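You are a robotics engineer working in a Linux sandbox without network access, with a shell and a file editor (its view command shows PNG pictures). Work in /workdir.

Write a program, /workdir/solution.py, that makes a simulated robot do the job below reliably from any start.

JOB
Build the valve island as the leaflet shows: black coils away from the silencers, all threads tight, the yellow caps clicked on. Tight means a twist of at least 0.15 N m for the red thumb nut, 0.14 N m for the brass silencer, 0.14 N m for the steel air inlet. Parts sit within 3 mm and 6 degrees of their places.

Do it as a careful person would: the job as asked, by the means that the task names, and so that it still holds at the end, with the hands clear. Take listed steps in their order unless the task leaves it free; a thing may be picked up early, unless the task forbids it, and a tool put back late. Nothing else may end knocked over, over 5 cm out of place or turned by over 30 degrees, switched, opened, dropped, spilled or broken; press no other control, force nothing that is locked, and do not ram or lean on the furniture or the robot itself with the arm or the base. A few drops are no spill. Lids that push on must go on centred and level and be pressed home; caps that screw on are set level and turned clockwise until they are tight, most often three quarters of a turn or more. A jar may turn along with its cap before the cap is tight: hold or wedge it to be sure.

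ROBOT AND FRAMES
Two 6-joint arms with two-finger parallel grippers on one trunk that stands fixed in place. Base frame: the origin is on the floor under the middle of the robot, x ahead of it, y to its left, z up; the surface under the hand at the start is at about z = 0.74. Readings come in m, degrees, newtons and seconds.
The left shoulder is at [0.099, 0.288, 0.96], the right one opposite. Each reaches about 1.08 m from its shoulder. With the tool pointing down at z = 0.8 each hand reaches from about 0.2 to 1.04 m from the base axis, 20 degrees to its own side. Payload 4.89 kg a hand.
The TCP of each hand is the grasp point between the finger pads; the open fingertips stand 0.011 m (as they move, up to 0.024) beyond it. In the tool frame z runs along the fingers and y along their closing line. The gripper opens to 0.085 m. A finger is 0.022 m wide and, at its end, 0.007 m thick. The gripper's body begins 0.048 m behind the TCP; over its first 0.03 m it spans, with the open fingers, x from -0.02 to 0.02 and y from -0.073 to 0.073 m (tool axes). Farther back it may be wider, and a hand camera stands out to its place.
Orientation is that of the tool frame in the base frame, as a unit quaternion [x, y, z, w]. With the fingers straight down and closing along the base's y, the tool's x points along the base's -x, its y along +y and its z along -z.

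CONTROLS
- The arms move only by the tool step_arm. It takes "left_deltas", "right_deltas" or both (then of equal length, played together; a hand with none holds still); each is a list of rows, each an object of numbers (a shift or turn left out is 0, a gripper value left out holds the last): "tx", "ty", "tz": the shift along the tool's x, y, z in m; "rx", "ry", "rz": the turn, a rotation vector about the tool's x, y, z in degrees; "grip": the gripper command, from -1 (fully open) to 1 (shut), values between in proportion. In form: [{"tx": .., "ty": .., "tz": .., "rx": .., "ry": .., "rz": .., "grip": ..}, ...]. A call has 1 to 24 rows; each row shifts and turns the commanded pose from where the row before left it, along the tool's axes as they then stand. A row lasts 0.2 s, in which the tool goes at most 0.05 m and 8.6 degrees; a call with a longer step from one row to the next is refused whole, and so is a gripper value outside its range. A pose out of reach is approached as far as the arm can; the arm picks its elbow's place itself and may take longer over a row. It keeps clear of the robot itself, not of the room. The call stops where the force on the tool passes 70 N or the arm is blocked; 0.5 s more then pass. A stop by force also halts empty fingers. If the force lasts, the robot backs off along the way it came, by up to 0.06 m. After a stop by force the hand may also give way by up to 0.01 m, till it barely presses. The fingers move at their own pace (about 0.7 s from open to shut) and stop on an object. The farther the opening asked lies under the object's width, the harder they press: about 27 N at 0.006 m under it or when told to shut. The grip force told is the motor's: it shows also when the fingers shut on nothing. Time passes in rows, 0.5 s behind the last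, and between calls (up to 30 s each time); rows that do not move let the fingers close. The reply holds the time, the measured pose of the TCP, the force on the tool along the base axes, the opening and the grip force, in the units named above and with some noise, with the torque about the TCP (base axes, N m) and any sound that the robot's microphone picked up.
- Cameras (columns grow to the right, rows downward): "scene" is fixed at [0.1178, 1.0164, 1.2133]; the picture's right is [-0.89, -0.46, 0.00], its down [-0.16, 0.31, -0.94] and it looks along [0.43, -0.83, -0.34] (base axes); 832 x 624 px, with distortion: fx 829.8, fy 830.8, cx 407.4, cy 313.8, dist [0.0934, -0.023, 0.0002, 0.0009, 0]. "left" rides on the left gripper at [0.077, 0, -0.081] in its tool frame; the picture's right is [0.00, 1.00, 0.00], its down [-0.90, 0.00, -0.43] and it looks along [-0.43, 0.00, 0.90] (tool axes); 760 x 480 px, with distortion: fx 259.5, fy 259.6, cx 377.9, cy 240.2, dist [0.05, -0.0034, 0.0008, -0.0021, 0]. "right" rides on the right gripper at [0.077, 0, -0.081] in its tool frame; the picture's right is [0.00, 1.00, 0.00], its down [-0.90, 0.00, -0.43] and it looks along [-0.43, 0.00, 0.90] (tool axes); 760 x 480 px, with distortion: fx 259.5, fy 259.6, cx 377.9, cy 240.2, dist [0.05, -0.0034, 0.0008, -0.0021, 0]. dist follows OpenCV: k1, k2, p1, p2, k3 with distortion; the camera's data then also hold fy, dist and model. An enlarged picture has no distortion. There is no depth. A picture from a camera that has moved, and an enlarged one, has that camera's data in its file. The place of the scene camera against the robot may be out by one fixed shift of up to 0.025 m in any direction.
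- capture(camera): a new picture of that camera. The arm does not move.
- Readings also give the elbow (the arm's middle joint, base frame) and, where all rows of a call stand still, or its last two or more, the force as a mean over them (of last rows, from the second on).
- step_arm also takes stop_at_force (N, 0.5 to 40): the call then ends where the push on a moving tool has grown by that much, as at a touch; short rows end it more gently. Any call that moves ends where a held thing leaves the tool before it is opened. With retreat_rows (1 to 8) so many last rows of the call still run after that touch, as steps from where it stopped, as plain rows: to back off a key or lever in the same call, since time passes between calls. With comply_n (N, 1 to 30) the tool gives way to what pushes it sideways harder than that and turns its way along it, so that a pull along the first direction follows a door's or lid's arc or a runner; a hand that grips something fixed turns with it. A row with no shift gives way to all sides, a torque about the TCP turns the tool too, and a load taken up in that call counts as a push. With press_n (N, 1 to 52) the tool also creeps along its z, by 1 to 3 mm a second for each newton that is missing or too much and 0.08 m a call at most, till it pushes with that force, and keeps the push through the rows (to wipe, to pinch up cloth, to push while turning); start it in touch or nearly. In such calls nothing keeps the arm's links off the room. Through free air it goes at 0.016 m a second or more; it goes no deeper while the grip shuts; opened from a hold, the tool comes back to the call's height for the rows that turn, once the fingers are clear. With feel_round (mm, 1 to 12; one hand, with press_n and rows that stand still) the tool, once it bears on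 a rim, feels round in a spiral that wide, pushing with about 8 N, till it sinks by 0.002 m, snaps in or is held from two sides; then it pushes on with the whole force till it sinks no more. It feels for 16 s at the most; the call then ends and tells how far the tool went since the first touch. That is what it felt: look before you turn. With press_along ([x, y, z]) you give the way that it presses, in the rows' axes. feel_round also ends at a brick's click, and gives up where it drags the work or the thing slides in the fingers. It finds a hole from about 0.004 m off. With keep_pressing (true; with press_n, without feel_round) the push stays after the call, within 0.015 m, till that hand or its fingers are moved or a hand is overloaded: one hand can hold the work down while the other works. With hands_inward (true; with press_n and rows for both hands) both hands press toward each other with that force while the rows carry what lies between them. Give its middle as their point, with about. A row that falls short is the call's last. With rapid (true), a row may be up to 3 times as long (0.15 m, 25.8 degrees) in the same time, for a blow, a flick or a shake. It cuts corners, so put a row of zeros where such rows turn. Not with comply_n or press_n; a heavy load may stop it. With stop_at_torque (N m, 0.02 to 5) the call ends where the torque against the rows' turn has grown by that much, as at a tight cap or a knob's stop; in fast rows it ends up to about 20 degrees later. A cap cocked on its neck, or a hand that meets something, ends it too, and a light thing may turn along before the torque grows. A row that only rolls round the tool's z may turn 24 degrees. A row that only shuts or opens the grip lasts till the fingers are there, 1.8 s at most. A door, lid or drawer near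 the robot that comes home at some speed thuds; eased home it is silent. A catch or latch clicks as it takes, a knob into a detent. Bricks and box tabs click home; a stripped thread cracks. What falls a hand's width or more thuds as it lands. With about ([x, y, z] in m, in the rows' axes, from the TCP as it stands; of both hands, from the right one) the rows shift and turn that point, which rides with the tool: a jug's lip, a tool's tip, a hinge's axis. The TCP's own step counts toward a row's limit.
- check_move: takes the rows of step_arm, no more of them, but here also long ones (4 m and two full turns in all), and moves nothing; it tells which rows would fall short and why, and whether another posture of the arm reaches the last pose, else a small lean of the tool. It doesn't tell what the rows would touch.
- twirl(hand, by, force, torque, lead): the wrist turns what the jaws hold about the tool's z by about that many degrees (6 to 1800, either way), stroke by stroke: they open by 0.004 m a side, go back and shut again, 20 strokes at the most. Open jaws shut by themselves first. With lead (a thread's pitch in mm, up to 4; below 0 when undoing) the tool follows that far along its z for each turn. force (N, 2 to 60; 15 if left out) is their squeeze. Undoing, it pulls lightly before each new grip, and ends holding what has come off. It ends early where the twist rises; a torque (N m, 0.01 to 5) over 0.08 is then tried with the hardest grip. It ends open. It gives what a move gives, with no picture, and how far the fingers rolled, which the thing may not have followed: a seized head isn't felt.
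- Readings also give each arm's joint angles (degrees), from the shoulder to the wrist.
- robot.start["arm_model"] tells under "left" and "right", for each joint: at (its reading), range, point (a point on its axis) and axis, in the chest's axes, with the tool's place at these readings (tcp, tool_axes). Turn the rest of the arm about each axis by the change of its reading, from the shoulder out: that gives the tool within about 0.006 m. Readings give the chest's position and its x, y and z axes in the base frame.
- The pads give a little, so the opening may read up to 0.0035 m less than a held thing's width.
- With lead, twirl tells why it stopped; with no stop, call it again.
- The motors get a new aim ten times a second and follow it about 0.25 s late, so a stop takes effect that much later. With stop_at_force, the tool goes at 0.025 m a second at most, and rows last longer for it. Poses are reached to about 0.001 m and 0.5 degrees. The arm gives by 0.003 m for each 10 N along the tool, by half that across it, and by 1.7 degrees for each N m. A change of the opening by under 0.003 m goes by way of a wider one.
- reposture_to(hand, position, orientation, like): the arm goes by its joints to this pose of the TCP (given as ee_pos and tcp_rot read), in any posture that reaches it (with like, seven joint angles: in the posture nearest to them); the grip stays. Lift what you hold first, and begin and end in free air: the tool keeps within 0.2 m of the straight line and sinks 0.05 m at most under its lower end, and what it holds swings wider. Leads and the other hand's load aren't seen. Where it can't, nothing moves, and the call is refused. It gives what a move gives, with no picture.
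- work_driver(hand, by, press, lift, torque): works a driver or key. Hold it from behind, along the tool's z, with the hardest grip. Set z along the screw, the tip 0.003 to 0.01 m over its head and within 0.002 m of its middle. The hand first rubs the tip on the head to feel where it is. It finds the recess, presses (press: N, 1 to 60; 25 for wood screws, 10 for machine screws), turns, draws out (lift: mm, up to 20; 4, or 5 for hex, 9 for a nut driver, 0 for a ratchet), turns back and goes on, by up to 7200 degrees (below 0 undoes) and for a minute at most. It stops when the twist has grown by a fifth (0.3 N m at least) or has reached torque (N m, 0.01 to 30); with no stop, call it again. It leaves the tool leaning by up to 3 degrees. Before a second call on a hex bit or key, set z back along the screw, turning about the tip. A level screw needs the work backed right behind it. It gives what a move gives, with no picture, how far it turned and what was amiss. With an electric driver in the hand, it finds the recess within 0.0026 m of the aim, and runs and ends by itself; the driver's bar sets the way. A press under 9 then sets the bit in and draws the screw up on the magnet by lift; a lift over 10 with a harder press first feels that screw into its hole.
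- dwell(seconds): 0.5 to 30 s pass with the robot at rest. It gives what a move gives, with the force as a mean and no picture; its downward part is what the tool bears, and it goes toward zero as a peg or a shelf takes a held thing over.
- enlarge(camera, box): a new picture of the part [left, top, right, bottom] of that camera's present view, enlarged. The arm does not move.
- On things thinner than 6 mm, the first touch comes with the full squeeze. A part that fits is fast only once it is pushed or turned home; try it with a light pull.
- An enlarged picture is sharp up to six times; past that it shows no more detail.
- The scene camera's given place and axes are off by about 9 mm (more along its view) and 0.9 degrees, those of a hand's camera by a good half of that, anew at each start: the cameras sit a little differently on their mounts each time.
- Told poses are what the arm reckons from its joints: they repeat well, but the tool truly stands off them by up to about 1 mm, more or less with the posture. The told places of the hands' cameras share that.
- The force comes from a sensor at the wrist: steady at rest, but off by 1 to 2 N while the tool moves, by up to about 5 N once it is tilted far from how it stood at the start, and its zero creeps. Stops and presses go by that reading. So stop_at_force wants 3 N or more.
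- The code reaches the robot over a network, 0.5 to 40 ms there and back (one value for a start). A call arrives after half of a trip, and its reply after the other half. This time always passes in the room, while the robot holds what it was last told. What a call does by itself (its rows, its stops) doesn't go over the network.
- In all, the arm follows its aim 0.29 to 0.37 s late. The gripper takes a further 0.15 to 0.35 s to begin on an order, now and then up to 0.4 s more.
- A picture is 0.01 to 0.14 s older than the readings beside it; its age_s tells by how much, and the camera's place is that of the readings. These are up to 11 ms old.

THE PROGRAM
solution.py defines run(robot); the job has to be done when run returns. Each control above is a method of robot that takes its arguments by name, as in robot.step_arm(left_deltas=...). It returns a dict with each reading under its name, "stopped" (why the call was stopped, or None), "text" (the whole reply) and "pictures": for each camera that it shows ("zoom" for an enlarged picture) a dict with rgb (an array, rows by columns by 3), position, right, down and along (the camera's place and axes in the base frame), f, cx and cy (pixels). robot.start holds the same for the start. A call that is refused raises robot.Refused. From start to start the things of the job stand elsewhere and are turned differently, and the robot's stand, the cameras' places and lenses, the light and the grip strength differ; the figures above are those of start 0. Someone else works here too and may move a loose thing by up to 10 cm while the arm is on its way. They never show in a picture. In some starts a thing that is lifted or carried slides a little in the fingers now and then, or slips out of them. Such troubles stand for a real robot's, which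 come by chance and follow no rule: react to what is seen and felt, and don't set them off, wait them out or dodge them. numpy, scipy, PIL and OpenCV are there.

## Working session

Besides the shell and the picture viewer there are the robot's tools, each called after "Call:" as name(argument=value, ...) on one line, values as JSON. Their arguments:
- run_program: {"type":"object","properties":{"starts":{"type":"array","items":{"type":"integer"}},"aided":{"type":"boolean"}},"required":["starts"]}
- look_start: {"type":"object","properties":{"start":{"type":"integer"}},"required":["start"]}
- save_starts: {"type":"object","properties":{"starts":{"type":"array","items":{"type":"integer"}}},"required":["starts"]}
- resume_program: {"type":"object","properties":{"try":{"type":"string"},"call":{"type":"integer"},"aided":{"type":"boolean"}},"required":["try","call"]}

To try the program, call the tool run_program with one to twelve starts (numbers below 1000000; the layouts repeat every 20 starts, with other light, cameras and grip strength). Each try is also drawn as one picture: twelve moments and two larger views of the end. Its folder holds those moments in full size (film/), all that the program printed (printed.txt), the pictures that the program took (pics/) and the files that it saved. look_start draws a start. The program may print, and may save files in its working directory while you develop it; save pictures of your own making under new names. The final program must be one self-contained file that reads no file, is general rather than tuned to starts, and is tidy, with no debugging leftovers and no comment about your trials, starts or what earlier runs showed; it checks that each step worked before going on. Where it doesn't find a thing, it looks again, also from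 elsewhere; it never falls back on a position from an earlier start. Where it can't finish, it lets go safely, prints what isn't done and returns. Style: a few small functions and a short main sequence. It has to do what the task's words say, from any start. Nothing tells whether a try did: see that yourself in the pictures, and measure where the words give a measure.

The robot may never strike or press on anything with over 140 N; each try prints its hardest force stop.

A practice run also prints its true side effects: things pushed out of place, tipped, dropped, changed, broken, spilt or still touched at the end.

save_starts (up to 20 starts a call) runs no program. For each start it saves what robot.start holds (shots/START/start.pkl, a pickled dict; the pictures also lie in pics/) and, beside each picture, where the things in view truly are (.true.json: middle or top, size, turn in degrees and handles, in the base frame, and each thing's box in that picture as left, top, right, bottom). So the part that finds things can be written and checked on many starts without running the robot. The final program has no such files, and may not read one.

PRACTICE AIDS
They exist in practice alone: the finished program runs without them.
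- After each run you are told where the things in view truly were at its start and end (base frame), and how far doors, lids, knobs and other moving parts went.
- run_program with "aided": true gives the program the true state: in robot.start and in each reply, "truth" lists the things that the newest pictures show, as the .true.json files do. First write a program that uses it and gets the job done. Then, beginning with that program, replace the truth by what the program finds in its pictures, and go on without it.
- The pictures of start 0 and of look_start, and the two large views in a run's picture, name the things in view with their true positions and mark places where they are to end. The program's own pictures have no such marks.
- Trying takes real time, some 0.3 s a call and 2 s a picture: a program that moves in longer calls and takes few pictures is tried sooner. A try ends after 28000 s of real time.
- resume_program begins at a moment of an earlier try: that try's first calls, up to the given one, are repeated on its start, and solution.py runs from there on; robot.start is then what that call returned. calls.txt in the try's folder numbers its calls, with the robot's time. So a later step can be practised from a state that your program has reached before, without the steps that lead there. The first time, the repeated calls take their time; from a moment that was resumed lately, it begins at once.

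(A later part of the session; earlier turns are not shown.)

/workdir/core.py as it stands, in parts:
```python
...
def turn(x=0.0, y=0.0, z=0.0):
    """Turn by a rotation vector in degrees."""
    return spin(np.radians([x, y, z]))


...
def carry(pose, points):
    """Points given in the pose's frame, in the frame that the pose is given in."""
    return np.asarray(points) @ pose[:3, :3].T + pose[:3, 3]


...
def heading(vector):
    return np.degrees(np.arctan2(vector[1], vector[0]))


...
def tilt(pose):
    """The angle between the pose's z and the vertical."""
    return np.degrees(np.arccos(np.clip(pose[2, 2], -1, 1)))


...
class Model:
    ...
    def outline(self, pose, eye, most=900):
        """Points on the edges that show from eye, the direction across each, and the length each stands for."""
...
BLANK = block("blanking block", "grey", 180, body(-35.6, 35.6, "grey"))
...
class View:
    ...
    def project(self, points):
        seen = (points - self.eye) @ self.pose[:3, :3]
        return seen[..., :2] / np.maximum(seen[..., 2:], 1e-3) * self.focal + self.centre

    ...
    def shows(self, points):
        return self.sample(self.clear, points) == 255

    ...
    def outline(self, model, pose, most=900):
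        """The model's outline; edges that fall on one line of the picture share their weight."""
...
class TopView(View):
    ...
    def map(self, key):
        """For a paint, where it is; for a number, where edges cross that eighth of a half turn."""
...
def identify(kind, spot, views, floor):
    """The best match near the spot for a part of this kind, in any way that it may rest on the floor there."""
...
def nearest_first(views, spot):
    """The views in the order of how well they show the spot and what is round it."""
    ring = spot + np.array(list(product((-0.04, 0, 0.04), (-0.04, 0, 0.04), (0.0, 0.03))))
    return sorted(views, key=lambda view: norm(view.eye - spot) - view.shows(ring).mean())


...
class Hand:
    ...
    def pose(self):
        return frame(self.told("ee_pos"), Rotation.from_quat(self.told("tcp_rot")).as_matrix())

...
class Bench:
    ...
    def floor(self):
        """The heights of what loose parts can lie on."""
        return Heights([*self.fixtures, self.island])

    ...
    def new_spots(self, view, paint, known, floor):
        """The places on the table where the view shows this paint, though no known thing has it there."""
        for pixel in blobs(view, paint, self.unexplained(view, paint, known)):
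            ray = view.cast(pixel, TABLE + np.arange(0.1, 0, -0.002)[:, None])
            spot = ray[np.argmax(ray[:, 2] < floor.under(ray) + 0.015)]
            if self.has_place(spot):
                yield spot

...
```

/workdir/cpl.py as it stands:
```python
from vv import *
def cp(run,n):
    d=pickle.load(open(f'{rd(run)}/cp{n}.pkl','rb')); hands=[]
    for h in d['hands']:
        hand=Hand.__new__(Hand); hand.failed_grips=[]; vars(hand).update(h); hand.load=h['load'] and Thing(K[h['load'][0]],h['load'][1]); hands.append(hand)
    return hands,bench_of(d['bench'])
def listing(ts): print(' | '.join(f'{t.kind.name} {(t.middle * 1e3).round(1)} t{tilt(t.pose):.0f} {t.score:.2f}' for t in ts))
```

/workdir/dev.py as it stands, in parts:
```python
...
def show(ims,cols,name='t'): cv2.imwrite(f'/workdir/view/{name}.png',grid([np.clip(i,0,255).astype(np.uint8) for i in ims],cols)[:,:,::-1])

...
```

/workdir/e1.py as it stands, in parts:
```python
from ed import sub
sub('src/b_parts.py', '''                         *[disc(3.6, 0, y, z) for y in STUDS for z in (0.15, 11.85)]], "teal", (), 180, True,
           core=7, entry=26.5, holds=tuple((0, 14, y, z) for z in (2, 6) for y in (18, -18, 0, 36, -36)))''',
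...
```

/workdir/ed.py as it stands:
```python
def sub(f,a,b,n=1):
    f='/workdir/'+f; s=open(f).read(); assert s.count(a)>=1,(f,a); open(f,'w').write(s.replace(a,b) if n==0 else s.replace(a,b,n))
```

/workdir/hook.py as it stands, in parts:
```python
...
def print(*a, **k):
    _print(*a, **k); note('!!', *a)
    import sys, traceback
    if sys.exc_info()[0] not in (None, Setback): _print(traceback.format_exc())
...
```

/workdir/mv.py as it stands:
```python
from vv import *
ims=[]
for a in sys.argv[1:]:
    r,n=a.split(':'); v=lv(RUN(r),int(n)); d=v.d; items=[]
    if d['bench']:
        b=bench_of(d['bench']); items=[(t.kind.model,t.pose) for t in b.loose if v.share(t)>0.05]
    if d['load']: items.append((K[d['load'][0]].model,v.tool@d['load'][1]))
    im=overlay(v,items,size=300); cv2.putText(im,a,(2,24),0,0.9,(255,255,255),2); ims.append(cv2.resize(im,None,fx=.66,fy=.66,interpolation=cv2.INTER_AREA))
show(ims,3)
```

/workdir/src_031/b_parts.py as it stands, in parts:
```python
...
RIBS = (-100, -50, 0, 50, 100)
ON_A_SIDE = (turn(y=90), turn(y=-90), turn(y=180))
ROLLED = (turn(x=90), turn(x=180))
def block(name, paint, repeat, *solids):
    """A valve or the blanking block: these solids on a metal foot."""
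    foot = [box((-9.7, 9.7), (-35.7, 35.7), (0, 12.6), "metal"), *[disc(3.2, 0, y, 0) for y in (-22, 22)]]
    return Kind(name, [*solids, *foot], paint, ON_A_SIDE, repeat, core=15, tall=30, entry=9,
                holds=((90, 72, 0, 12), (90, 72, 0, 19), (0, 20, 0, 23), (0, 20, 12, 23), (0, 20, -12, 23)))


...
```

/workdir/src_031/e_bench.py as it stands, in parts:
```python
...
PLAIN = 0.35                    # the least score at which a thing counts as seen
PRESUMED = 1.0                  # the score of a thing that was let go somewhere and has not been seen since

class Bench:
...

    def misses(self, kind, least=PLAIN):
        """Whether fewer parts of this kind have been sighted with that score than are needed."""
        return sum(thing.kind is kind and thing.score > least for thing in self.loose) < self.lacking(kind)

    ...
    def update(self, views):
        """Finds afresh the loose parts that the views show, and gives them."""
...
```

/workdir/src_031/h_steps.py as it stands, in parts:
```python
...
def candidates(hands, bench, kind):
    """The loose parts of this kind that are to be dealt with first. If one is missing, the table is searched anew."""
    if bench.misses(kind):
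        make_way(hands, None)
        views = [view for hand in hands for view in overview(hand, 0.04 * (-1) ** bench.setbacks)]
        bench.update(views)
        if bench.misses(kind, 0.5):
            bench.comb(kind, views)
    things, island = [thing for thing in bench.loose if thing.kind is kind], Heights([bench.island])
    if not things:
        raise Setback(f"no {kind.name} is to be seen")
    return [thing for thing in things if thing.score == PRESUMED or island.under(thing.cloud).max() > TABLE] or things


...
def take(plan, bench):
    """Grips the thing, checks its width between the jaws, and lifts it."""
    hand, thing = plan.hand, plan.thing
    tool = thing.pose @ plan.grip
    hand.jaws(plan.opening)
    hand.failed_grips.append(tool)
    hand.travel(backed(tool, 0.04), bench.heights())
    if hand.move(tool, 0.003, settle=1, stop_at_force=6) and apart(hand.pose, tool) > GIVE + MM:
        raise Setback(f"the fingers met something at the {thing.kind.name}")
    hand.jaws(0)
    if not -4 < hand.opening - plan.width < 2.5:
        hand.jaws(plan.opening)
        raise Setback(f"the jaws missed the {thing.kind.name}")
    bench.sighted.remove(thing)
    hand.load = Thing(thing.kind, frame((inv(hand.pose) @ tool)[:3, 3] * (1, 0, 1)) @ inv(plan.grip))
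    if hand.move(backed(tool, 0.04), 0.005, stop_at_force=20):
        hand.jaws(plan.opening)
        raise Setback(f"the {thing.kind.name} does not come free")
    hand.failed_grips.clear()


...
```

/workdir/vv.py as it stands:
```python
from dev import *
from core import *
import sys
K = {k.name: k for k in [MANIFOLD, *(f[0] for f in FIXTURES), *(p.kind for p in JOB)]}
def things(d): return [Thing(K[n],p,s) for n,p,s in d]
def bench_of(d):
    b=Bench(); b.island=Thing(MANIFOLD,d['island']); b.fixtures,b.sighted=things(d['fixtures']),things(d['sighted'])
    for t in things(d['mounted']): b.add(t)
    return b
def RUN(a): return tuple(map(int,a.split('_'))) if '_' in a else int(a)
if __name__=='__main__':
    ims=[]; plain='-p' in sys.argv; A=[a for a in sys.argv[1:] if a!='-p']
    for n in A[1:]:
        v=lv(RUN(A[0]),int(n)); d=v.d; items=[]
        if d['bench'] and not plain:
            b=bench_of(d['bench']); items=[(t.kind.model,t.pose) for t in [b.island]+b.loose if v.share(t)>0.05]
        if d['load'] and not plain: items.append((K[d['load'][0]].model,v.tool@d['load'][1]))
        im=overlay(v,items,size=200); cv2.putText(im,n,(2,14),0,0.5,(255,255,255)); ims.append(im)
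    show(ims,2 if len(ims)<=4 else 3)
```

Call:
run_program(starts=[2,4,6,7,11,13])

```text
start 2: the program ran to its end; ended at 2705 s after 1431 calls; force stops 0; side effects: none; picture: runs/033_start2/film.png
truly, at the start (base frame, m): valve manifold middle [0.602, 0.09, 0.785], turned 152.0 degrees; green gasket middle [0.665, 0.47, 0.759], turned -90.0 degrees; blue vacuum valve middle [0.529, 0.302, 0.759], turned 148.0 degrees; green gasket middle [0.665, 0.42, 0.759], turned -90.0 degrees; red blow-off valve middle [0.807, 0.557, 0.759], turned -157.0 degrees; green gasket middle [0.665, 0.37, 0.759], turned -90.0 degrees; grey blanking block middle [0.889, 0.423, 0.755], turned -70.0 degrees; green gasket middle [0.665, 0.32, 0.759], turned -90.0 degrees; blue vacuum valve middle [0.85, 0.49, 0.765], turned -85.0 degrees; green gasket middle [0.665, 0.27, 0.759], turned -90.0 degrees; red blow-off valve middle [0.808, 0.212, 0.764], turned -8.0 degrees; teal clamp bar middle [0.628, -0.293, 0.754], turned -139.0 degrees; yellow signal cap middle [0.725, -0.058, 0.752], turned -148.0 degrees; yellow signal cap middle [0.869, -0.117, 0.76], turned -129.0 degrees; yellow signal cap middle [0.563, -0.144, 0.752], turned -126.0 degrees; yellow signal cap middle [0.778, 0.118, 0.752], turned -49.0 degrees
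truly, at the end (base frame, m): valve manifold middle [0.601, 0.09, 0.785], turned 153.0 degrees; green gasket middle [0.557, 0.083, 0.77], turned -27.0 degrees; blue vacuum valve middle [0.653, 0.033, 0.792], turned 153.0 degrees; green gasket middle [0.589, 0.067, 0.77], turned 153.0 degrees; red blow-off valve middle [0.621, 0.05, 0.792], turned 153.0 degrees; green gasket middle [0.654, 0.033, 0.77], turned 153.0 degrees; grey blanking block middle [0.589, 0.067, 0.788], turned 154.0 degrees; green gasket middle [0.621, 0.05, 0.77], turned -27.0 degrees; blue vacuum valve middle [0.557, 0.084, 0.792], turned 153.0 degrees; green gasket middle [0.525, 0.1, 0.77], turned -27.0 degrees; red blow-off valve middle [0.525, 0.1, 0.792], turned 153.0 degrees; teal clamp bar middle [0.595, 0.077, 0.809], turned 153.0 degrees; yellow signal cap middle [0.514, 0.079, 0.816], turned -8.0 degrees; yellow signal cap middle [0.546, 0.062, 0.816], turned -109.0 degrees; yellow signal cap middle [0.61, 0.029, 0.816], turned -107.0 degrees; yellow signal cap middle [0.642, 0.012, 0.816], turned -123.0 degrees
Setback: dropped on purpose.
Setback: dropped on purpose.
Setback: dropped on purpose.
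Setback: dropped on purpose.
Setback: dropped on purpose.
Setback: the gasket slipped out of the left hand.
Setback: dropped on purpose.
Setback: dropped on purpose.
Setback: dropped on purpose.
Setback: dropped on purpose.
Setback: dropped on purpose.
Setback: dropped on purpose.
Setback: dropped on purpose.
Setback: dropped on purpose.
Setback: the red valve slipped out of the left hand.
Setback: the red valve slipped out of the right hand.
Setback: dropped on purpose.
Setback: dropped on purpose.
Setback: dropped on purpose.
Setback: dropped on purpose.
Setback: dropped on purpose.
Setback: dropped on purpose.
Setback: dropped on purpose.

start 4: the program ran to its end; ended at 1562 s after 796 calls; force stops 0; side effects: none; picture: runs/033_start4/film.png
truly, at the start (base frame, m): valve manifold middle [0.613, -0.015, 0.785], turned -61.0 degrees; green gasket middle [0.665, 0.37, 0.759], turned -90.0 degrees; blue vacuum valve middle [0.59, 0.467, 0.759], turned 17.0 degrees; green gasket middle [0.665, 0.32, 0.759], turned -90.0 degrees; red blow-off valve middle [0.575, 0.268, 0.75], turned 10.0 degrees; green gasket middle [0.665, 0.27, 0.759], turned -90.0 degrees; grey blanking block middle [0.897, 0.394, 0.755], turned 45.0 degrees; green gasket middle [0.665, 0.22, 0.759], turned -90.0 degrees; blue vacuum valve middle [0.9, 0.26, 0.759], turned -10.0 degrees; green gasket middle [0.665, 0.17, 0.759], turned -90.0 degrees; red blow-off valve middle [0.843, 0.019, 0.759], turned 69.0 degrees; teal clamp bar middle [0.819, -0.364, 0.754], turned -18.0 degrees; yellow signal cap middle [0.874, -0.067, 0.752], turned 101.0 degrees; yellow signal cap middle [0.59, -0.349, 0.749], turned -89.0 degrees; yellow signal cap middle [0.806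, -0.438, 0.752], turned 128.0 degrees; yellow signal cap middle [0.81, -0.05, 0.752], turned -110.0 degrees
truly, at the end (base frame, m): valve manifold middle [0.613, -0.015, 0.785], turned -61.0 degrees; green gasket middle [0.618, 0.029, 0.77], turned -62.0 degrees; blue vacuum valve middle [0.59, 0.467, 0.759], turned 17.0 degrees; green gasket middle [0.653, -0.033, 0.77], turned 118.0 degrees; red blow-off valve middle [0.575, 0.268, 0.75], turned 10.0 degrees; green gasket middle [0.671, -0.066, 0.77], turned -61.0 degrees; grey blanking block middle [0.878, 0.363, 0.755], turned 34.0 degrees; green gasket middle [0.601, 0.06, 0.77], turned -61.0 degrees; blue vacuum valve middle [0.602, 0.061, 0.792], turned -61.0 degrees; green gasket middle [0.636, -0.002, 0.77], turned -61.0 degrees; red blow-off valve middle [0.619, 0.029, 0.792], turned -62.0 degrees; teal clamp bar middle [0.819, -0.364, 0.754], turned -18.0 degrees; yellow signal cap middle [0.874, -0.067, 0.752], turned 101.0 degrees; yellow signal cap middle [0.59, -0.349, 0.749], turned -89.0 degrees; yellow signal cap middle [0.806, -0.438, 0.752], turned 128.0 degrees; yellow signal cap middle [0.81, -0.05, 0.752], turned -110.0 degrees
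Setback: dropped on purpose.
Setback: dropped on purpose.
Setback: dropped on purpose.
Setback: dropped on purpose.
Setback: dropped on purpose.
Setback: dropped on purpose.
Setback: dropped on purpose.
Setback: dropped on purpose.
Setback: dropped on purpose.
Setback: dropped on purpose.
Setback: dropped on purpose.
Setback: the blanking block is not where it seemed to be.
Setback: the jaws missed the blanking block.
Setback: the jaws missed the blanking block.
Setback: the jaws missed the blanking block.
Setback: the jaws missed the blanking block.
Setback: the jaws missed the blanking block.
Setback: the jaws missed the blanking block.
Setback: the jaws missed the blanking block.
Setback: the jaws missed the blanking block.
Not done: put on part 11 (blanking block).
Not done: put on part 12 (blue valve).
Not done: put on part 13 (red valve).
Not done: put on part 14 (clamp bar).
Not done: put on part 15 (thumb nut).
Not done: run down part 15 (thumb nut).
Not done: put on part 16 (thumb nut).
Not done: run down part 16 (thumb nut).
Not done: tighten the thumb nuts.
Not done: put on part 17 (signal cap).
Not done: put on part 18 (signal cap).
Not done: put on part 19 (signal cap).
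Not done: put on part 20 (signal cap).

start 6: the program ran to its end; ended at 2219 s after 1210 calls; force stops 0; side effects: none; picture: runs/033_start6/film.png
truly, at the start (base frame, m): valve manifold middle [0.73, -0.059, 0.785], turned -93.0 degrees; green gasket middle [0.715, 0.32, 0.759], turned -90.0 degrees; blue vacuum valve middle [0.947, 0.195, 0.759], turned 4.0 degrees; green gasket middle [0.715, 0.27, 0.759], turned -90.0 degrees; red blow-off valve middle [0.613, 0.374, 0.759], turned 2.0 degrees; green gasket middle [0.715, 0.22, 0.759], turned -90.0 degrees; grey blanking block middle [0.789, 0.443, 0.755], turned -140.0 degrees; green gasket middle [0.715, 0.17, 0.759], turned -90.0 degrees; blue vacuum valve middle [0.895, 0.274, 0.765], turned -113.0 degrees; green gasket middle [0.715, 0.12, 0.759], turned -90.0 degrees; red blow-off valve middle [0.855, 0.081, 0.765], turned 155.0 degrees; teal clamp bar middle [0.79, -0.432, 0.754], turned 0.0 degrees; yellow signal cap middle [0.677, -0.383, 0.76], turned -86.0 degrees; yellow signal cap middle [0.743, -0.485, 0.752], turned 72.0 degrees; yellow signal cap middle [0.643, -0.315, 0.752], turned -124.0 degrees; yellow signal cap middle [0.661, -0.213, 0.752], turned 0.0 degrees
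truly, at the end (base frame, m): valve manifold middle [0.728, -0.059, 0.785], turned -93.0 degrees; green gasket middle [0.752, -0.097, 0.77], turned -93.0 degrees; blue vacuum valve middle [0.758, 0.012, 0.792], turned -93.0 degrees; green gasket middle [0.756, -0.024, 0.77], turned -93.0 degrees; red blow-off valve middle [0.75, -0.132, 0.792], turned -93.0 degrees; green gasket middle [0.75, -0.132, 0.77], turned 87.0 degrees; grey blanking block middle [0.754, -0.061, 0.788], turned 87.0 degrees; green gasket middle [0.758, 0.011, 0.77], turned 87.0 degrees; blue vacuum valve middle [0.752, -0.097, 0.792], turned -93.0 degrees; green gasket middle [0.754, -0.061, 0.77], turned -93.0 degrees; red blow-off valve middle [0.755, -0.024, 0.792], turned -93.0 degrees; teal clamp bar middle [0.742, -0.059, 0.809], turned 87.0 degrees; yellow signal cap middle [0.782, 0.01, 0.816], turned -46.0 degrees; yellow signal cap middle [0.779, -0.025, 0.816], turned -122.0 degrees; yellow signal cap middle [0.776, -0.098, 0.816], turned -122.0 degrees; yellow signal cap middle [0.774, -0.134, 0.816], turned -39.0 degrees
Setback: dropped on purpose.
Setback: dropped on purpose.
Setback: dropped on purpose.
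Setback: dropped on purpose.
Setback: dropped on purpose.
Setback: dropped on purpose.
Setback: dropped on purpose.
Setback: dropped on purpose.
Setback: dropped on purpose.
Setback: dropped on purpose.
Setback: dropped on purpose.
Setback: dropped on purpose.
Setback: dropped on purpose.
Setback: dropped on purpose.
Setback: dropped on purpose.
Setback: dropped on purpose.
Setback: dropped on purpose.
Setback: dropped on purpose.
Setback: dropped on purpose.
Setback: dropped on purpose.

start 7: the program ran to its end; ended at 2199 s after 1180 calls; force stops 0; side effects: none; picture: runs/033_start7/film.png
truly, at the start (base frame, m): valve manifold middle [0.603, 0.024, 0.785], turned -88.0 degrees; green gasket middle [0.565, 0.42, 0.759], turned -90.0 degrees; blue vacuum valve middle [0.769, 0.474, 0.759], turned -19.0 degrees; green gasket middle [0.565, 0.37, 0.759], turned -90.0 degrees; red blow-off valve middle [0.37, 0.229, 0.759], turned 87.0 degrees; green gasket middle [0.565, 0.32, 0.759], turned -90.0 degrees; grey blanking block middle [0.713, 0.255, 0.763], turned -60.0 degrees; green gasket middle [0.565, 0.27, 0.759], turned -90.0 degrees; blue vacuum valve middle [0.756, 0.379, 0.759], turned 162.0 degrees; green gasket middle [0.565, 0.22, 0.759], turned -90.0 degrees; red blow-off valve middle [0.732, -0.076, 0.759], turned 51.0 degrees; teal clamp bar middle [0.64, -0.332, 0.754], turned 0.0 degrees; yellow signal cap middle [0.479, 0.099, 0.752], turned 96.0 degrees; yellow signal cap middle [0.703, -0.383, 0.752], turned 138.0 degrees; yellow signal cap middle [0.611, -0.389, 0.752], turned 68.0 degrees; yellow signal cap middle [0.55, -0.441, 0.752], turned 28.0 degrees
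truly, at the end (base frame, m): valve manifold middle [0.602, 0.025, 0.785], turned -88.0 degrees; green gasket middle [0.627, 0.061, 0.77], turned -88.0 degrees; blue vacuum valve middle [0.626, 0.098, 0.792], turned -89.0 degrees; green gasket middle [0.628, 0.025, 0.77], turned -88.0 degrees; red blow-off valve middle [0.627, 0.062, 0.792], turned -88.0 degrees; green gasket middle [0.631, -0.046, 0.77], turned -88.0 degrees; grey blanking block middle [0.628, 0.025, 0.788], turned -88.0 degrees; green gasket middle [0.629, -0.011, 0.77], turned -88.0 degrees; blue vacuum valve middle [0.629, -0.011, 0.792], turned -88.0 degrees; green gasket middle [0.626, 0.097, 0.77], turned -88.0 degrees; red blow-off valve middle [0.63, -0.046, 0.792], turned -88.0 degrees; teal clamp bar middle [0.616, 0.025, 0.809], turned -88.0 degrees; yellow signal cap middle [0.654, -0.045, 0.816], turned 151.0 degrees; yellow signal cap middle [0.651, 0.062, 0.816], turned -108.0 degrees; yellow signal cap middle [0.653, -0.01, 0.816], turned 7.0 degrees; brass silencer middle [0.556, -0.047, 0.789], turned 84.0 degrees
Setback: dropped on purpose.
Setback: dropped on purpose.
Setback: the jaws missed the air inlet.
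Setback: dropped on purpose.
Setback: dropped on purpose.
Setback: dropped on purpose.
Setback: dropped on purpose.
Setback: dropped on purpose.
Setback: dropped on purpose.
Setback: dropped on purpose.
Setback: dropped on purpose.
Setback: dropped on purpose.
Setback: dropped on purpose.
Setback: dropped on purpose.
Setback: dropped on purpose.
Setback: dropped on purpose.
Setback: dropped on purpose.
Setback: dropped on purpose.
Setback: dropped on purpose.
Setback: dropped on purpose.
Setback: dropped on purpose.

start 11: the program ran to its end; ended at 2466 s after 1330 calls; force stops 0; side effects: none; picture: runs/033_start11/film.png
truly, at the start (base frame, m): valve manifold middle [0.725, 0.023, 0.785], turned -15.0 degrees; green gasket middle [0.715, 0.37, 0.759], turned -90.0 degrees; blue vacuum valve middle [0.817, 0.284, 0.767], turned -107.0 degrees; green gasket middle [0.715, 0.32, 0.759], turned -90.0 degrees; red blow-off valve middle [0.946, 0.37, 0.759], turned -91.0 degrees; green gasket middle [0.715, 0.27, 0.759], turned -90.0 degrees; grey blanking block middle [0.735, 0.434, 0.75], turned -123.0 degrees; green gasket middle [0.715, 0.22, 0.759], turned -90.0 degrees; blue vacuum valve middle [0.88, 0.175, 0.767], turned 61.0 degrees; green gasket middle [0.715, 0.17, 0.759], turned -90.0 degrees; red blow-off valve middle [0.945, 0.293, 0.759], turned 136.0 degrees; teal clamp bar middle [0.791, -0.415, 0.746], turned -1.0 degrees; yellow signal cap middle [0.668, -0.315, 0.76], turned -66.0 degrees; yellow signal cap middle [0.802, -0.34, 0.76], turned -59.0 degrees; yellow signal cap middle [0.779, -0.265, 0.76], turned -140.0 degrees; yellow signal cap middle [0.748, -0.37, 0.76], turned 119.0 degrees
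truly, at the end (base frame, m): valve manifold middle [0.725, 0.022, 0.785], turned -15.0 degrees; green gasket middle [0.731, 0.047, 0.77], turned 165.0 degrees; blue vacuum valve middle [0.766, 0.038, 0.792], turned -16.0 degrees; green gasket middle [0.801, 0.028, 0.77], turned -15.0 degrees; red blow-off valve middle [0.8, 0.029, 0.792], turned -15.0 degrees; green gasket middle [0.766, 0.039, 0.77], turned 165.0 degrees; grey blanking block middle [0.732, 0.048, 0.788], turned 165.0 degrees; green gasket middle [0.697, 0.057, 0.77], turned 165.0 degrees; blue vacuum valve middle [0.662, 0.066, 0.792], turned -15.0 degrees; green gasket middle [0.662, 0.066, 0.77], turned 165.0 degrees; red blow-off valve middle [0.697, 0.056, 0.792], turned -15.0 degrees; teal clamp bar middle [0.728, 0.036, 0.809], turned 165.0 degrees; yellow signal cap middle [0.806, 0.052, 0.816], turned 142.0 degrees; yellow signal cap middle [0.703, 0.08, 0.816], turned 15.0 degrees; yellow signal cap middle [0.773, 0.061, 0.816], turned 111.0 degrees; yellow signal cap middle [0.668, 0.09, 0.816], turned 155.0 degrees
Setback: dropped on purpose.
Setback: dropped on purpose.
Setback: dropped on purpose.
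Setback: dropped on purpose.
Setback: dropped on purpose.
Setback: dropped on purpose.
Setback: dropped on purpose.
Setback: dropped on purpose.
Setback: dropped on purpose.
Setback: dropped on purpose.
Setback: dropped on purpose.
Setback: the blanking block slipped out of the left hand.
Setback: the blanking block slipped out of the left hand.
Setback: dropped on purpose.
Setback: dropped on purpose.
Setback: dropped on purpose.
Setback: dropped on purpose.
Setback: dropped on purpose.
Setback: dropped on purpose.
Setback: dropped on purpose.
Setback: dropped on purpose.
Setback: dropped on purpose.

start 13: the program ran to its end; ended at 2775 s after 1416 calls; force stops 0; side effects: none; picture: runs/033_start13/film.png
truly, at the start (base frame, m): valve manifold middle [0.654, 0.045, 0.785], turned -4.0 degrees; green gasket middle [0.715, 0.37, 0.759], turned -90.0 degrees; blue vacuum valve middle [0.537, 0.197, 0.759], turned -41.0 degrees; green gasket middle [0.715, 0.32, 0.759], turned -90.0 degrees; red blow-off valve middle [0.829, 0.186, 0.767], turned -141.0 degrees; green gasket middle [0.715, 0.27, 0.759], turned -90.0 degrees; grey blanking block middle [0.532, 0.406, 0.755], turned -139.0 degrees; green gasket middle [0.715, 0.22, 0.759], turned -90.0 degrees; blue vacuum valve middle [0.924, 0.422, 0.759], turned 17.0 degrees; green gasket middle [0.715, 0.17, 0.759], turned -90.0 degrees; red blow-off valve middle [0.829, 0.071, 0.759], turned -23.0 degrees; teal clamp bar middle [0.716, -0.405, 0.754], turned 106.0 degrees; yellow signal cap middle [0.908, 0.004, 0.752], turned 118.0 degrees; yellow signal cap middle [0.596, -0.108, 0.752], turned -52.0 degrees; yellow signal cap middle [0.71, -0.166, 0.752], turned 73.0 degrees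; yellow signal cap middle [0.644, -0.206, 0.752], turned -130.0 degrees
truly, at the end (base frame, m): valve manifold middle [0.653, 0.044, 0.785], turned -4.0 degrees; green gasket middle [0.727, 0.065, 0.77], turned 176.0 degrees; blue vacuum valve middle [0.581, 0.168, 0.776], turned -12.0 degrees; green gasket middle [0.62, 0.073, 0.77], turned 176.0 degrees; red blow-off valve middle [0.829, 0.186, 0.767], turned -141.0 degrees; green gasket middle [0.691, 0.068, 0.77], turned -4.0 degrees; grey blanking block middle [0.655, 0.07, 0.788], turned 176.0 degrees; green gasket middle [0.656, 0.07, 0.77], turned 176.0 degrees; blue vacuum valve middle [0.583, 0.075, 0.792], turned -4.0 degrees; green gasket middle [0.584, 0.075, 0.77], turned -4.0 degrees; red blow-off valve middle [0.619, 0.073, 0.792], turned -5.0 degrees; teal clamp bar middle [0.716, -0.405, 0.754], turned 106.0 degrees; yellow signal cap middle [0.908, 0.004, 0.752], turned 118.0 degrees; yellow signal cap middle [0.596, -0.108, 0.752], turned -52.0 degrees; yellow signal cap middle [0.71, -0.166, 0.752], turned 73.0 degrees; yellow signal cap middle [0.644, -0.206, 0.752], turned -130.0 degrees
Setback: dropped on purpose.
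Setback: dropped on purpose.
Setback: dropped on purpose.
Setback: dropped on purpose.
Setback: dropped on purpose.
Setback: dropped on purpose.
Setback: the gasket has slid too far in the jaws.
Setback: dropped on purpose.
Setback: dropped on purpose.
Setback: dropped on purpose.
Setback: the red valve does not sit in its place.
Setback: dropped on purpose.
Setback: no blue valve is to be seen.
Setback: the blue valve is not where it seemed to be.
Setback: no blue valve is to be seen.
Setback: the blue valve is not where it seemed to be.
Setback: no blue valve is to be seen.
Setback: the blue valve is not where it seemed to be.
Setback: no blue valve is to be seen.
Setback: the blue valve is not where it seemed to be.
Setback: no blue valve is to be seen.
Setback: the blue valve is not where it seemed to be.
Not done: put on part 12 (blue valve).
Not done: put on part 13 (red valve).
Not done: put on part 14 (clamp bar).
Not done: put on part 15 (thumb nut).
Not done: run down part 15 (thumb nut).
Not done: put on part 16 (thumb nut).
Not done: run down part 16 (thumb nut).
Not done: tighten the thumb nuts.
Not done: put on part 17 (signal cap).
Not done: put on part 18 (signal cap).
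Not done: put on part 19 (signal cap).
Not done: put on part 20 (signal cap).
```

```bash
cd /workdir; grep -A14 'step 10 blank' runs/033_start4/notes.txt | grep -v '^refind\|^--' | cut -c1-110 | head -16; grep -A30 -m1 'step 11 blue' runs/033_start13/notes.txt | grep -v '^refind' | cut -c1-110 | head -12
```

```text
== cp585 t=1135 cpu=263 v114 step 10 blanking block
take left v115 [896.79 394.35 753.87] t1 s0.75 w72/85 slant 0 
    599 step_arm 0 0.8795 heard: thud
DROP blanking block row 0/14 open 0
!! Setback: dropped on purpose.
== cp604 t=1167 cpu=269 v117 step 10 blanking block
!! Setback: the blanking block is not where it seemed to be.
== cp669 t=1303 cpu=342 v138 step 10 blanking block
take left v139 [610.01 348.63 776.3 ] t12 s0.51 w72/85 slant 0 
!! Setback: the jaws missed the blanking block.
== cp686 t=1339 cpu=350 v141 step 10 blanking block
take left v142 [610.02 348.46 776.19] t12 s0.52 w72/85 slant 0 
!! Setback: the jaws missed the blanking block.
== cp702 t=1369 cpu=356 v144 step 10 blanking block
take left v145 [612.85 351.79 762.59] t13 s0.51 w72/85 slant 0 
!! Setback: the jaws missed the blanking block.
== cp636 t=1320 cpu=359 v126 step 11 blue valve
!! Setback: no blue valve is to be seen.
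== cp666 t=1390 cpu=476 v139 step 11 blue valve
!! Setback: the blue valve is not where it seemed to be.
== cp789 t=1612 cpu=712 v184 step 11 blue valve
!! Setback: no blue valve is to be seen.
== cp843 t=1719 cpu=842 v205 step 11 blue valve
!! Setback: the blue valve is not where it seemed to be.
== cp937 t=1874 cpu=974 v238 step 11 blue valve
!! Setback: no blue valve is to be seen.
== cp966 t=1947 cpu=1089 v251 step 11 blue valve
!! Setback: the blue valve is not where it seemed to be.
```

```bash
cd /workdir && python mv.py 33_4:115 33_4:117 33_4:118 33_4:139 33_13:124 33_13:125 33_13:126 33_13:127 33_13:130; grep -B7 -m1 'no blue valve is' runs/033_start13/notes.txt | cut -c1-120
```

```text
refind 0.75 [-0.25 -0.2   0.  ] -0.05
== cp611 t=1275 cpu=351 v122 step 10 blanking block
take left v123 [602.38 221.28 754.12] t1 s0.72 w72/85 slant 0 
aim v124 load 0.60 [0.57 0.01 0.01] pitch -0.8 island 0.76 [0.04 0.94] 0.03
left [ 0.02  0.12 -0.42] False 
confirm 0.78 0.91 [-0.12  0.2  -0.  ]
== cp636 t=1320 cpu=359 v126 step 11 blue valve
!! Setback: no blue valve is to be seen.
```

View /workdir/view/t.png

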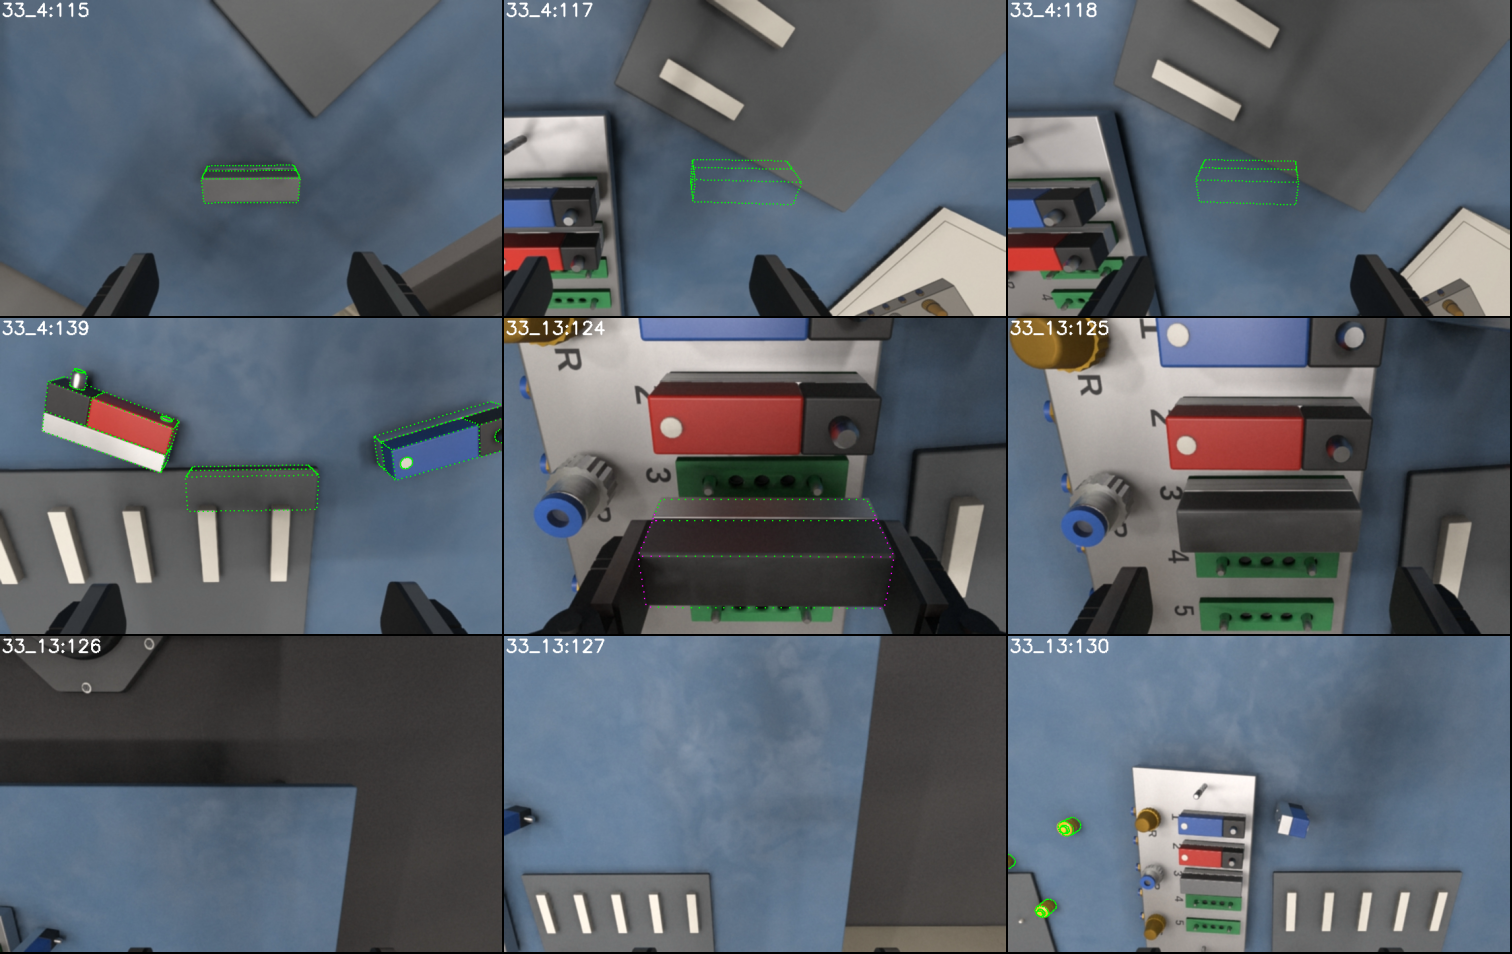

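```bash
cd /workdir && cat > t30.py <<'E'
from cpl import *
r=(33,4); spot=np.array([0.878,0.363,0.755]); ns=[]
for n in range(116,139):
    v=lv(r,n); b=bench_of(v.d['bench'])
    ok=v.shows(spot[None])[0]
    print(n,v.d['side'],(v.tool[:3,3]*1e3).round(),'shows' if ok else '', [((t.middle*1e3).round().tolist(),round(t.score,2)) for t in b.sighted if t.kind is BLANK][:4] if n in (117,119,121,133,135,137,138) else '')
    if ok:
        ns.append(n); fl=b.floor()
        print('    ',{p:[(s*1e3).round().tolist() for s in b.new_spots(v,p,set(),fl) if norm((s-spot)[:2])<0.08] for p in('grey','pale')}, end=' '); listing([identify(BLANK,spot,[v],fl)])
print(ns)
E
python t30.py 2>&1 | cut -c1-250
```

```text
116 left [ 581.  -16. 1060.]  
117 left [663.  97. 868.]  [([311.0, 132.0, 755.0], np.float64(0.56)), ([313.0, -572.0, 755.0], np.float64(0.38)), ([313.0, -128.0, 755.0], np.float64(0.52)), ([311.0, 328.0, 755.0], np.float64(0.44))]
118 left [725. 130. 868.]  
119 left [662.  97. 915.]  [([311.0, 132.0, 755.0], np.float64(0.56)), ([313.0, -572.0, 755.0], np.float64(0.38)), ([313.0, -128.0, 755.0], np.float64(0.52)), ([311.0, 328.0, 755.0], np.float64(0.44))]
120 left [724. 131. 915.] shows 
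     {'grey': [[885.0, 352.0, 754.0]], 'pale': [[900.0, 350.0, 754.0]]} blanking block [888.2 347.7 754.9] t2 0.35
121 left [576. 160. 854.]  [([311.0, 132.0, 755.0], np.float64(0.56)), ([313.0, -572.0, 755.0], np.float64(0.38)), ([313.0, -128.0, 755.0], np.float64(0.52)), ([311.0, 328.0, 755.0], np.float64(0.44))]
122 left [647. 159. 853.]  
123 left [578. 160. 901.]  
124 left [646. 160. 900.]  
125 left [331. 202. 862.]  
126 left [331. 131. 862.]  
127 left [331. 202. 909.]  
128 left [331. 132. 910.]  
129 left [617. 417. 870.]  
130 left [618. 347. 870.]  
131 left [618. 418. 918.]  
132 left [617. 347. 917.]  
133 right [ 616. -346.  871.]  [([313.0, -572.0, 755.0], np.float64(0.38)), ([313.0, -292.0, 755.0], np.float64(0.41)), ([616.0, -277.0, 763.0], np.float64(0.51)), ([618.0, -222.0, 760.0], np.float64(0.38))]
134 right [ 616. -276.  870.]  
135 right [ 616. -347.  917.]  [([313.0, -572.0, 755.0], np.float64(0.38)), ([313.0, -292.0, 755.0], np.float64(0.41)), ([914.0, 357.0, 755.0], np.float64(0.4)), ([729.0, -172.0, 760.0], np.float64(0.41))]
136 right [ 616. -276.  918.]  
137 right [ 581.  -15. 1061.]  [([313.0, -572.0, 755.0], np.float64(0.38)), ([313.0, -292.0, 755.0], np.float64(0.41)), ([914.0, 357.0, 755.0], np.float64(0.4)), ([304.0, -78.0, 755.0], np.float64(0.45))]
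138 left [611. 420. 881.]  [([313.0, -572.0, 755.0], np.float64(0.38)), ([313.0, -292.0, 755.0], np.float64(0.41)), ([914.0, 357.0, 755.0], np.float64(0.4)), ([304.0, -78.0, 755.0], np.float64(0.45))]
[120]
```

```bash
cd /workdir && cat > t31.py <<'E'
from cpl import *
import glob,time
for a in sys.argv[1:]:
    r=RUN(a); c=min(int(f.split('cp')[-1][:-4]) for f in glob.glob(rd(r)+'/cp*.pkl')); hands,b=cp(r,c); M={h.side:h.mount for h in hands}
    vs=[lv(r,n) for n in range(12)]
    for v in vs: v.pose=v.tool@M[v.d['side']]
    old=b.loose; b.sighted=[]; t0=time.time(); b.update(vs); new=b.loose
    diff=[t for t in new if not any(o.kind is t.kind and norm(o.middle-t.middle)<0.006 for o in old)]
    res=[t for t in b.sighted if t not in new]
    print(a,len(new),f'{time.time()-t0:.0f}s min {min(t.score for t in new):.2f} blank {[round(t.score,2) for t in new if t.kind is BLANK][0]} reserves {len(res)}',[(t.kind.name[:5],round(tilt(t.pose)),float(round(t.score,2))) for t in sorted(res,key=lambda t:-t.score)[:2]],end=' DIFF '); listing(diff)
E
cat > /tmp/e.py <<'E'
from ed import sub
sub('src/b_parts.py', "ON_A_SIDE = (turn(y=90), turn(y=-90), turn(y=180))", "TOPPLED = (turn(y=90), turn(y=-90), turn(y=180), turn(x=90), turn(x=-90))")
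sub('src/b_parts.py', "paint, ON_A_SIDE, repeat", "paint, TOPPLED, repeat")
sub('src/h_steps.py', "    bench.sighted.remove(thing)\n", "    bench.sighted = [other for other in bench.loose if other is not thing]\n")
sub('src/h_steps.py', '''    """The loose parts of this kind that are to be dealt with first. If one is missing, the table is searched anew."""
    if bench.misses(kind):
''', '''    """The loose parts of this kind to deal with first. If one is missing or in doubt, the table is searched anew."""
    if bench.misses(kind, SURE if any(hand.failed_grips for hand in hands) else PLAIN):
''')
sub('src/h_steps.py', "        if bench.misses(kind, 0.5):", "        if bench.misses(kind, SURE):")
sub('src/e_bench.py', "PRESUMED = 1.0 ", "SURE = 0.57                     # the score that chance likenesses do not reach\nPRESUMED = 1.0 ")
sub('src/e_bench.py', "def misses(self, kind, least=PLAIN):", "def misses(self, kind, least):")
E
python /tmp/e.py; ./build.sh; (python t31.py 32_58 32_59 32_60 32_61 32_62 32_63 > /tmp/a.txt & python t31.py 32_64 32_65 32_66 32_67 32_68 32_69 > /tmp/b.txt; wait); cat /tmp/a.txt /tmp/b.txt | cut -c1-230
```

```text
32_58 20 28s min 0.64 blank 0.7 reserves 10 [('blank', 4, 0.56), ('blank', 3, 0.47)] DIFF 
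32_59 20 44s min 0.54 blank 0.77 reserves 11 [('blank', 9, 0.56), ('blank', 7, 0.54)] DIFF 
32_60 20 26s min 0.60 blank 0.61 reserves 0 [] DIFF clamp bar [ 739.9 -318.6  751.1] t10 0.67
32_61 20 34s min 0.60 blank 0.6 reserves 8 [('blank', 8, 0.59), ('blank', 8, 0.58)] DIFF blanking block [670.2 623.5 755.2] t7 0.60
32_62 20 33s min 0.61 blank 0.68 reserves 6 [('blank', 3, 0.6), ('blank', 3, 0.55)] DIFF 
32_63 20 30s min 0.59 blank 0.62 reserves 3 [('blank', 3, 0.44), ('blank', 77, 0.37)] DIFF 
32_64 20 27s min 0.61 blank 0.69 reserves 8 [('blank', 3, 0.64), ('blank', 3, 0.54)] DIFF 
32_65 20 36s min 0.52 blank 0.64 reserves 7 [('blank', 3, 0.6), ('blank', 4, 0.51)] DIFF 
32_66 20 29s min 0.56 blank 0.69 reserves 3 [('blank', 6, 0.39), ('blank', 89, 0.35)] DIFF 
32_67 20 28s min 0.44 blank 0.71 reserves 1 [('blank', 98, 0.39)] DIFF 
32_68 20 28s min 0.57 blank 0.63 reserves 6 [('blank', 3, 0.62), ('blank', 3, 0.51)] DIFF 
32_69 20 37s min 0.60 blank 0.72 reserves 10 [('blank', 9, 0.71), ('blank', 9, 0.7)] DIFF 
```

```bash
cd /workdir; cat > t32.py <<'E'
from cpl import *
import glob
ims=[]
for a in sys.argv[1:]:
    r=RUN(a); c=min(int(f.split('cp')[-1][:-4]) for f in glob.glob(rd(r)+'/cp*.pkl')); hands,b=cp(r,c); M={h.side:h.mount for h in hands}
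    vs=[lv(r,n) for n in range(12)]
    for v in vs: v.pose=v.tool@M[v.d['side']]
    ts=sorted([t for t in b.sighted if t.kind is BLANK],key=lambda t:-t.score)[:4]; print(a,end=' '); listing(ts)
    for t in ts:
        v=nearest_first(vs,t.middle)[0]; im=np.ascontiguousarray(v.rgb.clip(0,255).astype(np.uint8)); 
        for p in v.project(t.kind.model.outline(t.pose,v.eye)[0])[::2]: cv2.circle(im,tuple(map(int,p)),0,(0,255,0))
        u,w=v.project(t.middle); im=cv2.getRectSubPix(im,(240,150),(float(u),float(w))); cv2.putText(im,f'{a} {t.score:.2f}',(2,14),0,0.5,(255,255,255)); ims.append(im)
show(ims,4)
E
python t32.py 32_69 32_68 32_64 32_61 32_65 | sed 's/blanking block //g'
```

```text
32_69 [818.1 576.1 755.3] t3 0.71 | [263.7 325.3 754.9] t9 0.69 | [ 262.7 -230.5  754.9] t10 0.46 | [595.6 495.1 757.8] t91 0.42
32_68 [892.4 352.1 754.8] t4 0.63 | [311.3 135.8 754.9] t3 0.60 | [311.6 332.6 754.9] t3 0.51 | [ 312.  -145.3  754.9] t4 0.47
32_64 [897.8 396.1 752.8] t8 0.70 | [ 311.6 -130.3  754.9] t3 0.64 | [ 311.7 -314.   755.1] t3 0.52 | [ 614.9 -241.2  762.7] t4 0.43
32_61 [263.2 204.5 754.9] t8 0.60 | [670.2 623.5 755.2] t7 0.60 | [263.4 403.7 754.8] t8 0.59 | [263.1  12.9 754.9] t8 0.56
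32_65 [560.8 400.8 754.5] t3 0.64 | [ 310.8 -131.6  754.8] t3 0.58 | [312.4 137.2 754.9] t4 0.50 | [617.7 410.3 762.9] t10 0.45
```

View /workdir/view/t.png

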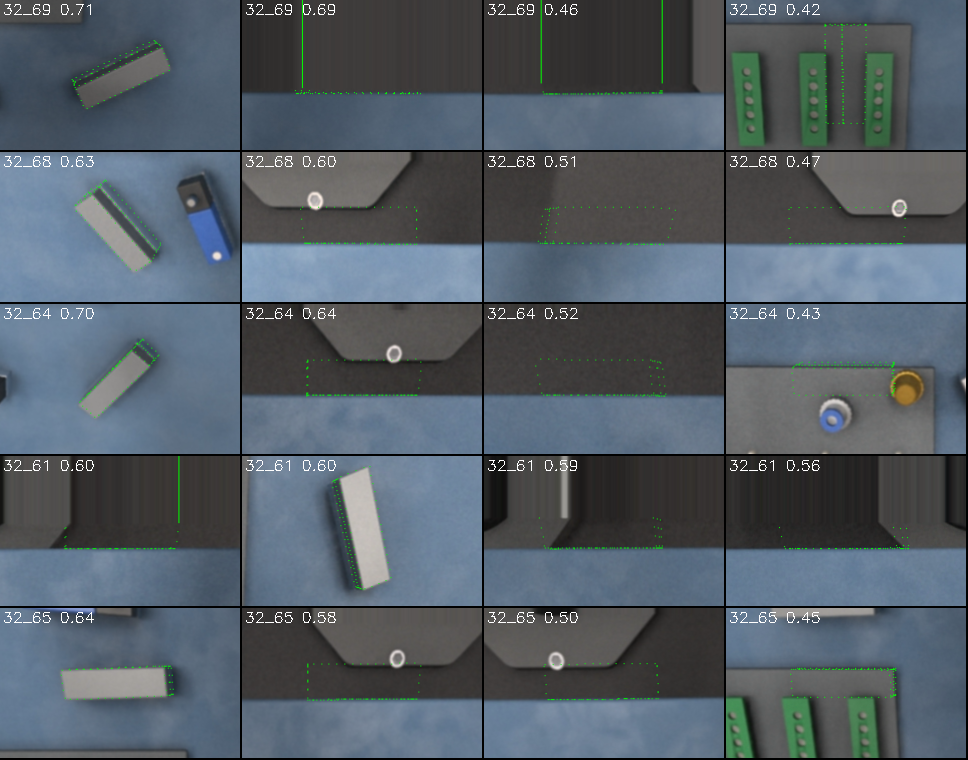

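```bash
cd /workdir && cat > t33.py <<'E'
from cpl import *
import glob
for d in sorted(glob.glob('runs/02[45]_*')+glob.glob('runs/032_*')+glob.glob('runs/027_*')):
    r=(int(d[5:8]),int(d.split('start')[1])); c=min(int(f.split('cp')[-1][:-4]) for f in glob.glob(d+'/cp*.pkl')); hands,b=cp(r,c); g,p,_=b.fixtures
    ts=sorted([t for t in b.sighted if t.kind is BLANK],key=lambda t:-t.score)
    loc=lambda t:carry(inv(g.pose),t.middle)*1e3
    off=[round(loc(t)[0]) for t in ts if loc(t)[0]<-330]; on=[float(round(t.score,2)) for t in ts if loc(t)[0]>=-330][:2]
    print(r[1],f'yaw {heading(g.pose[:,0]):.0f} peg {loc(p)[:2].round()} min',round(min(loc(t)[0] for t in b.loose if loc(t)[0]>-330)),'off',(min(off),max(off)) if off else '', on,end=' | ' if r[1]%2 else '\n')
E
python t33.py
```

```text
19 yaw -0 peg [  11. -567.] min -128 off (-406, -405) [0.71, 0.48] | 20 yaw -0 peg [  24. -559.] min -239 off  [0.68]
21 yaw 0 peg [  20. -560.] min -139 off  [0.63, 0.39] | 22 yaw 0 peg [  20. -560.] min -191 off (-408, -408) [0.63, 0.38]
23 yaw -0 peg [  31. -566.] min -244 off (-411, -410) [0.67] | 24 yaw -0 peg [  22. -561.] min -144 off (-408, -406) [0.71, 0.45]
25 yaw 0 peg [  20. -560.] min -214 off (-408, -354) [0.67, 0.42] | 40 yaw -0 peg [  21. -559.] min -239 off  [0.7]
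44 yaw 0 peg [  18. -560.] min -144 off (-410, -347) [0.65, 0.43]
45 yaw -0 peg [  21. -560.] min -214 off (-408, -407) [0.65, 0.48] | 46 yaw 0 peg [  20. -562.] min -206 off (-481, -412) [0.67]
47 yaw 0 peg [  20. -560.] min -250 off  [0.68, 0.41] | 48 yaw 0 peg [  17. -562.] min -170 off (-435, -348) [0.64, 0.37]
49 yaw 0 peg [  19. -560.] min -186 off (-408, -406) [0.73, 0.37] | 50 yaw 1 peg [  11. -552.] min -250 off (-419, -409) [0.69, 0.44]
51 yaw 0 peg [  19. -562.] min -112 off (-484, -411) [0.66, 0.42] | 52 yaw -0 peg [  20. -559.] min -217 off (-406, -406) [0.62, 0.39]
53 yaw -0 peg [  21. -560.] min -238 off (-478, -363) [0.69, 0.37] | 54 yaw 0 peg [  19. -561.] min -185 off (-478, -412) [0.69, 0.37]
55 yaw -3 peg [  61. -553.] min -195 off  [0.61, 0.37] | 56 yaw 0 peg [  19. -560.] min -235 off (-409, -408) [0.71, 0.51]
57 yaw 0 peg [  19. -559.] min -244 off (-485, -412) [0.69] | 1 yaw 0 peg [  20. -560.] min -140 off (-407, -407) [0.63, 0.42] | 10 yaw 1 peg [  10. -553.] min -250 off (-418, -409) [0.72, 0.4]
15 yaw -3 peg [  59. -553.] min -194 off  [0.64, 0.35] | 3 yaw -0 peg [  32. -567.] min -244 off (-476, -411) [0.75] | 8 yaw -0 peg [  22. -560.] min -165 off (-408, -406) [0.67, 0.43]
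9 yaw 0 peg [  20. -560.] min -186 off (-407, -407) [0.74, 0.42] | 58 yaw -0 peg [  21. -559.] min -210 off (-408, -407) [0.7, 0.39]
59 yaw -0 peg [  14. -567.] min -128 off (-404, -402) [0.77, 0.39] | 60 yaw -0 peg [  22. -559.] min -239 off  [0.61, 0.35]
61 yaw 0 peg [  20. -560.] min -139 off (-407, -406) [0.6, 0.43] | 62 yaw 0 peg [  19. -559.] min -191 off (-409, -408) [0.68, 0.44]
63 yaw -0 peg [  33. -567.] min -244 off (-492, -412) [0.74, 0.36] | 64 yaw -0 peg [  20. -561.] min -144 off (-409, -408) [0.7, 0.43]
65 yaw 0 peg [  18. -559.] min -214 off (-410, -408) [0.64, 0.45] | 66 yaw 0 peg [  20. -558.] min -206 off (-485, -485) [0.69]
67 yaw 0 peg [  20. -560.] min -250 off  [0.71, 0.38] | 68 yaw 0 peg [  19. -560.] min -168 off (-409, -408) [0.63, 0.45]
69 yaw 0 peg [  20. -560.] min -186 off (-407, -406) [0.71, 0.42] | 
```

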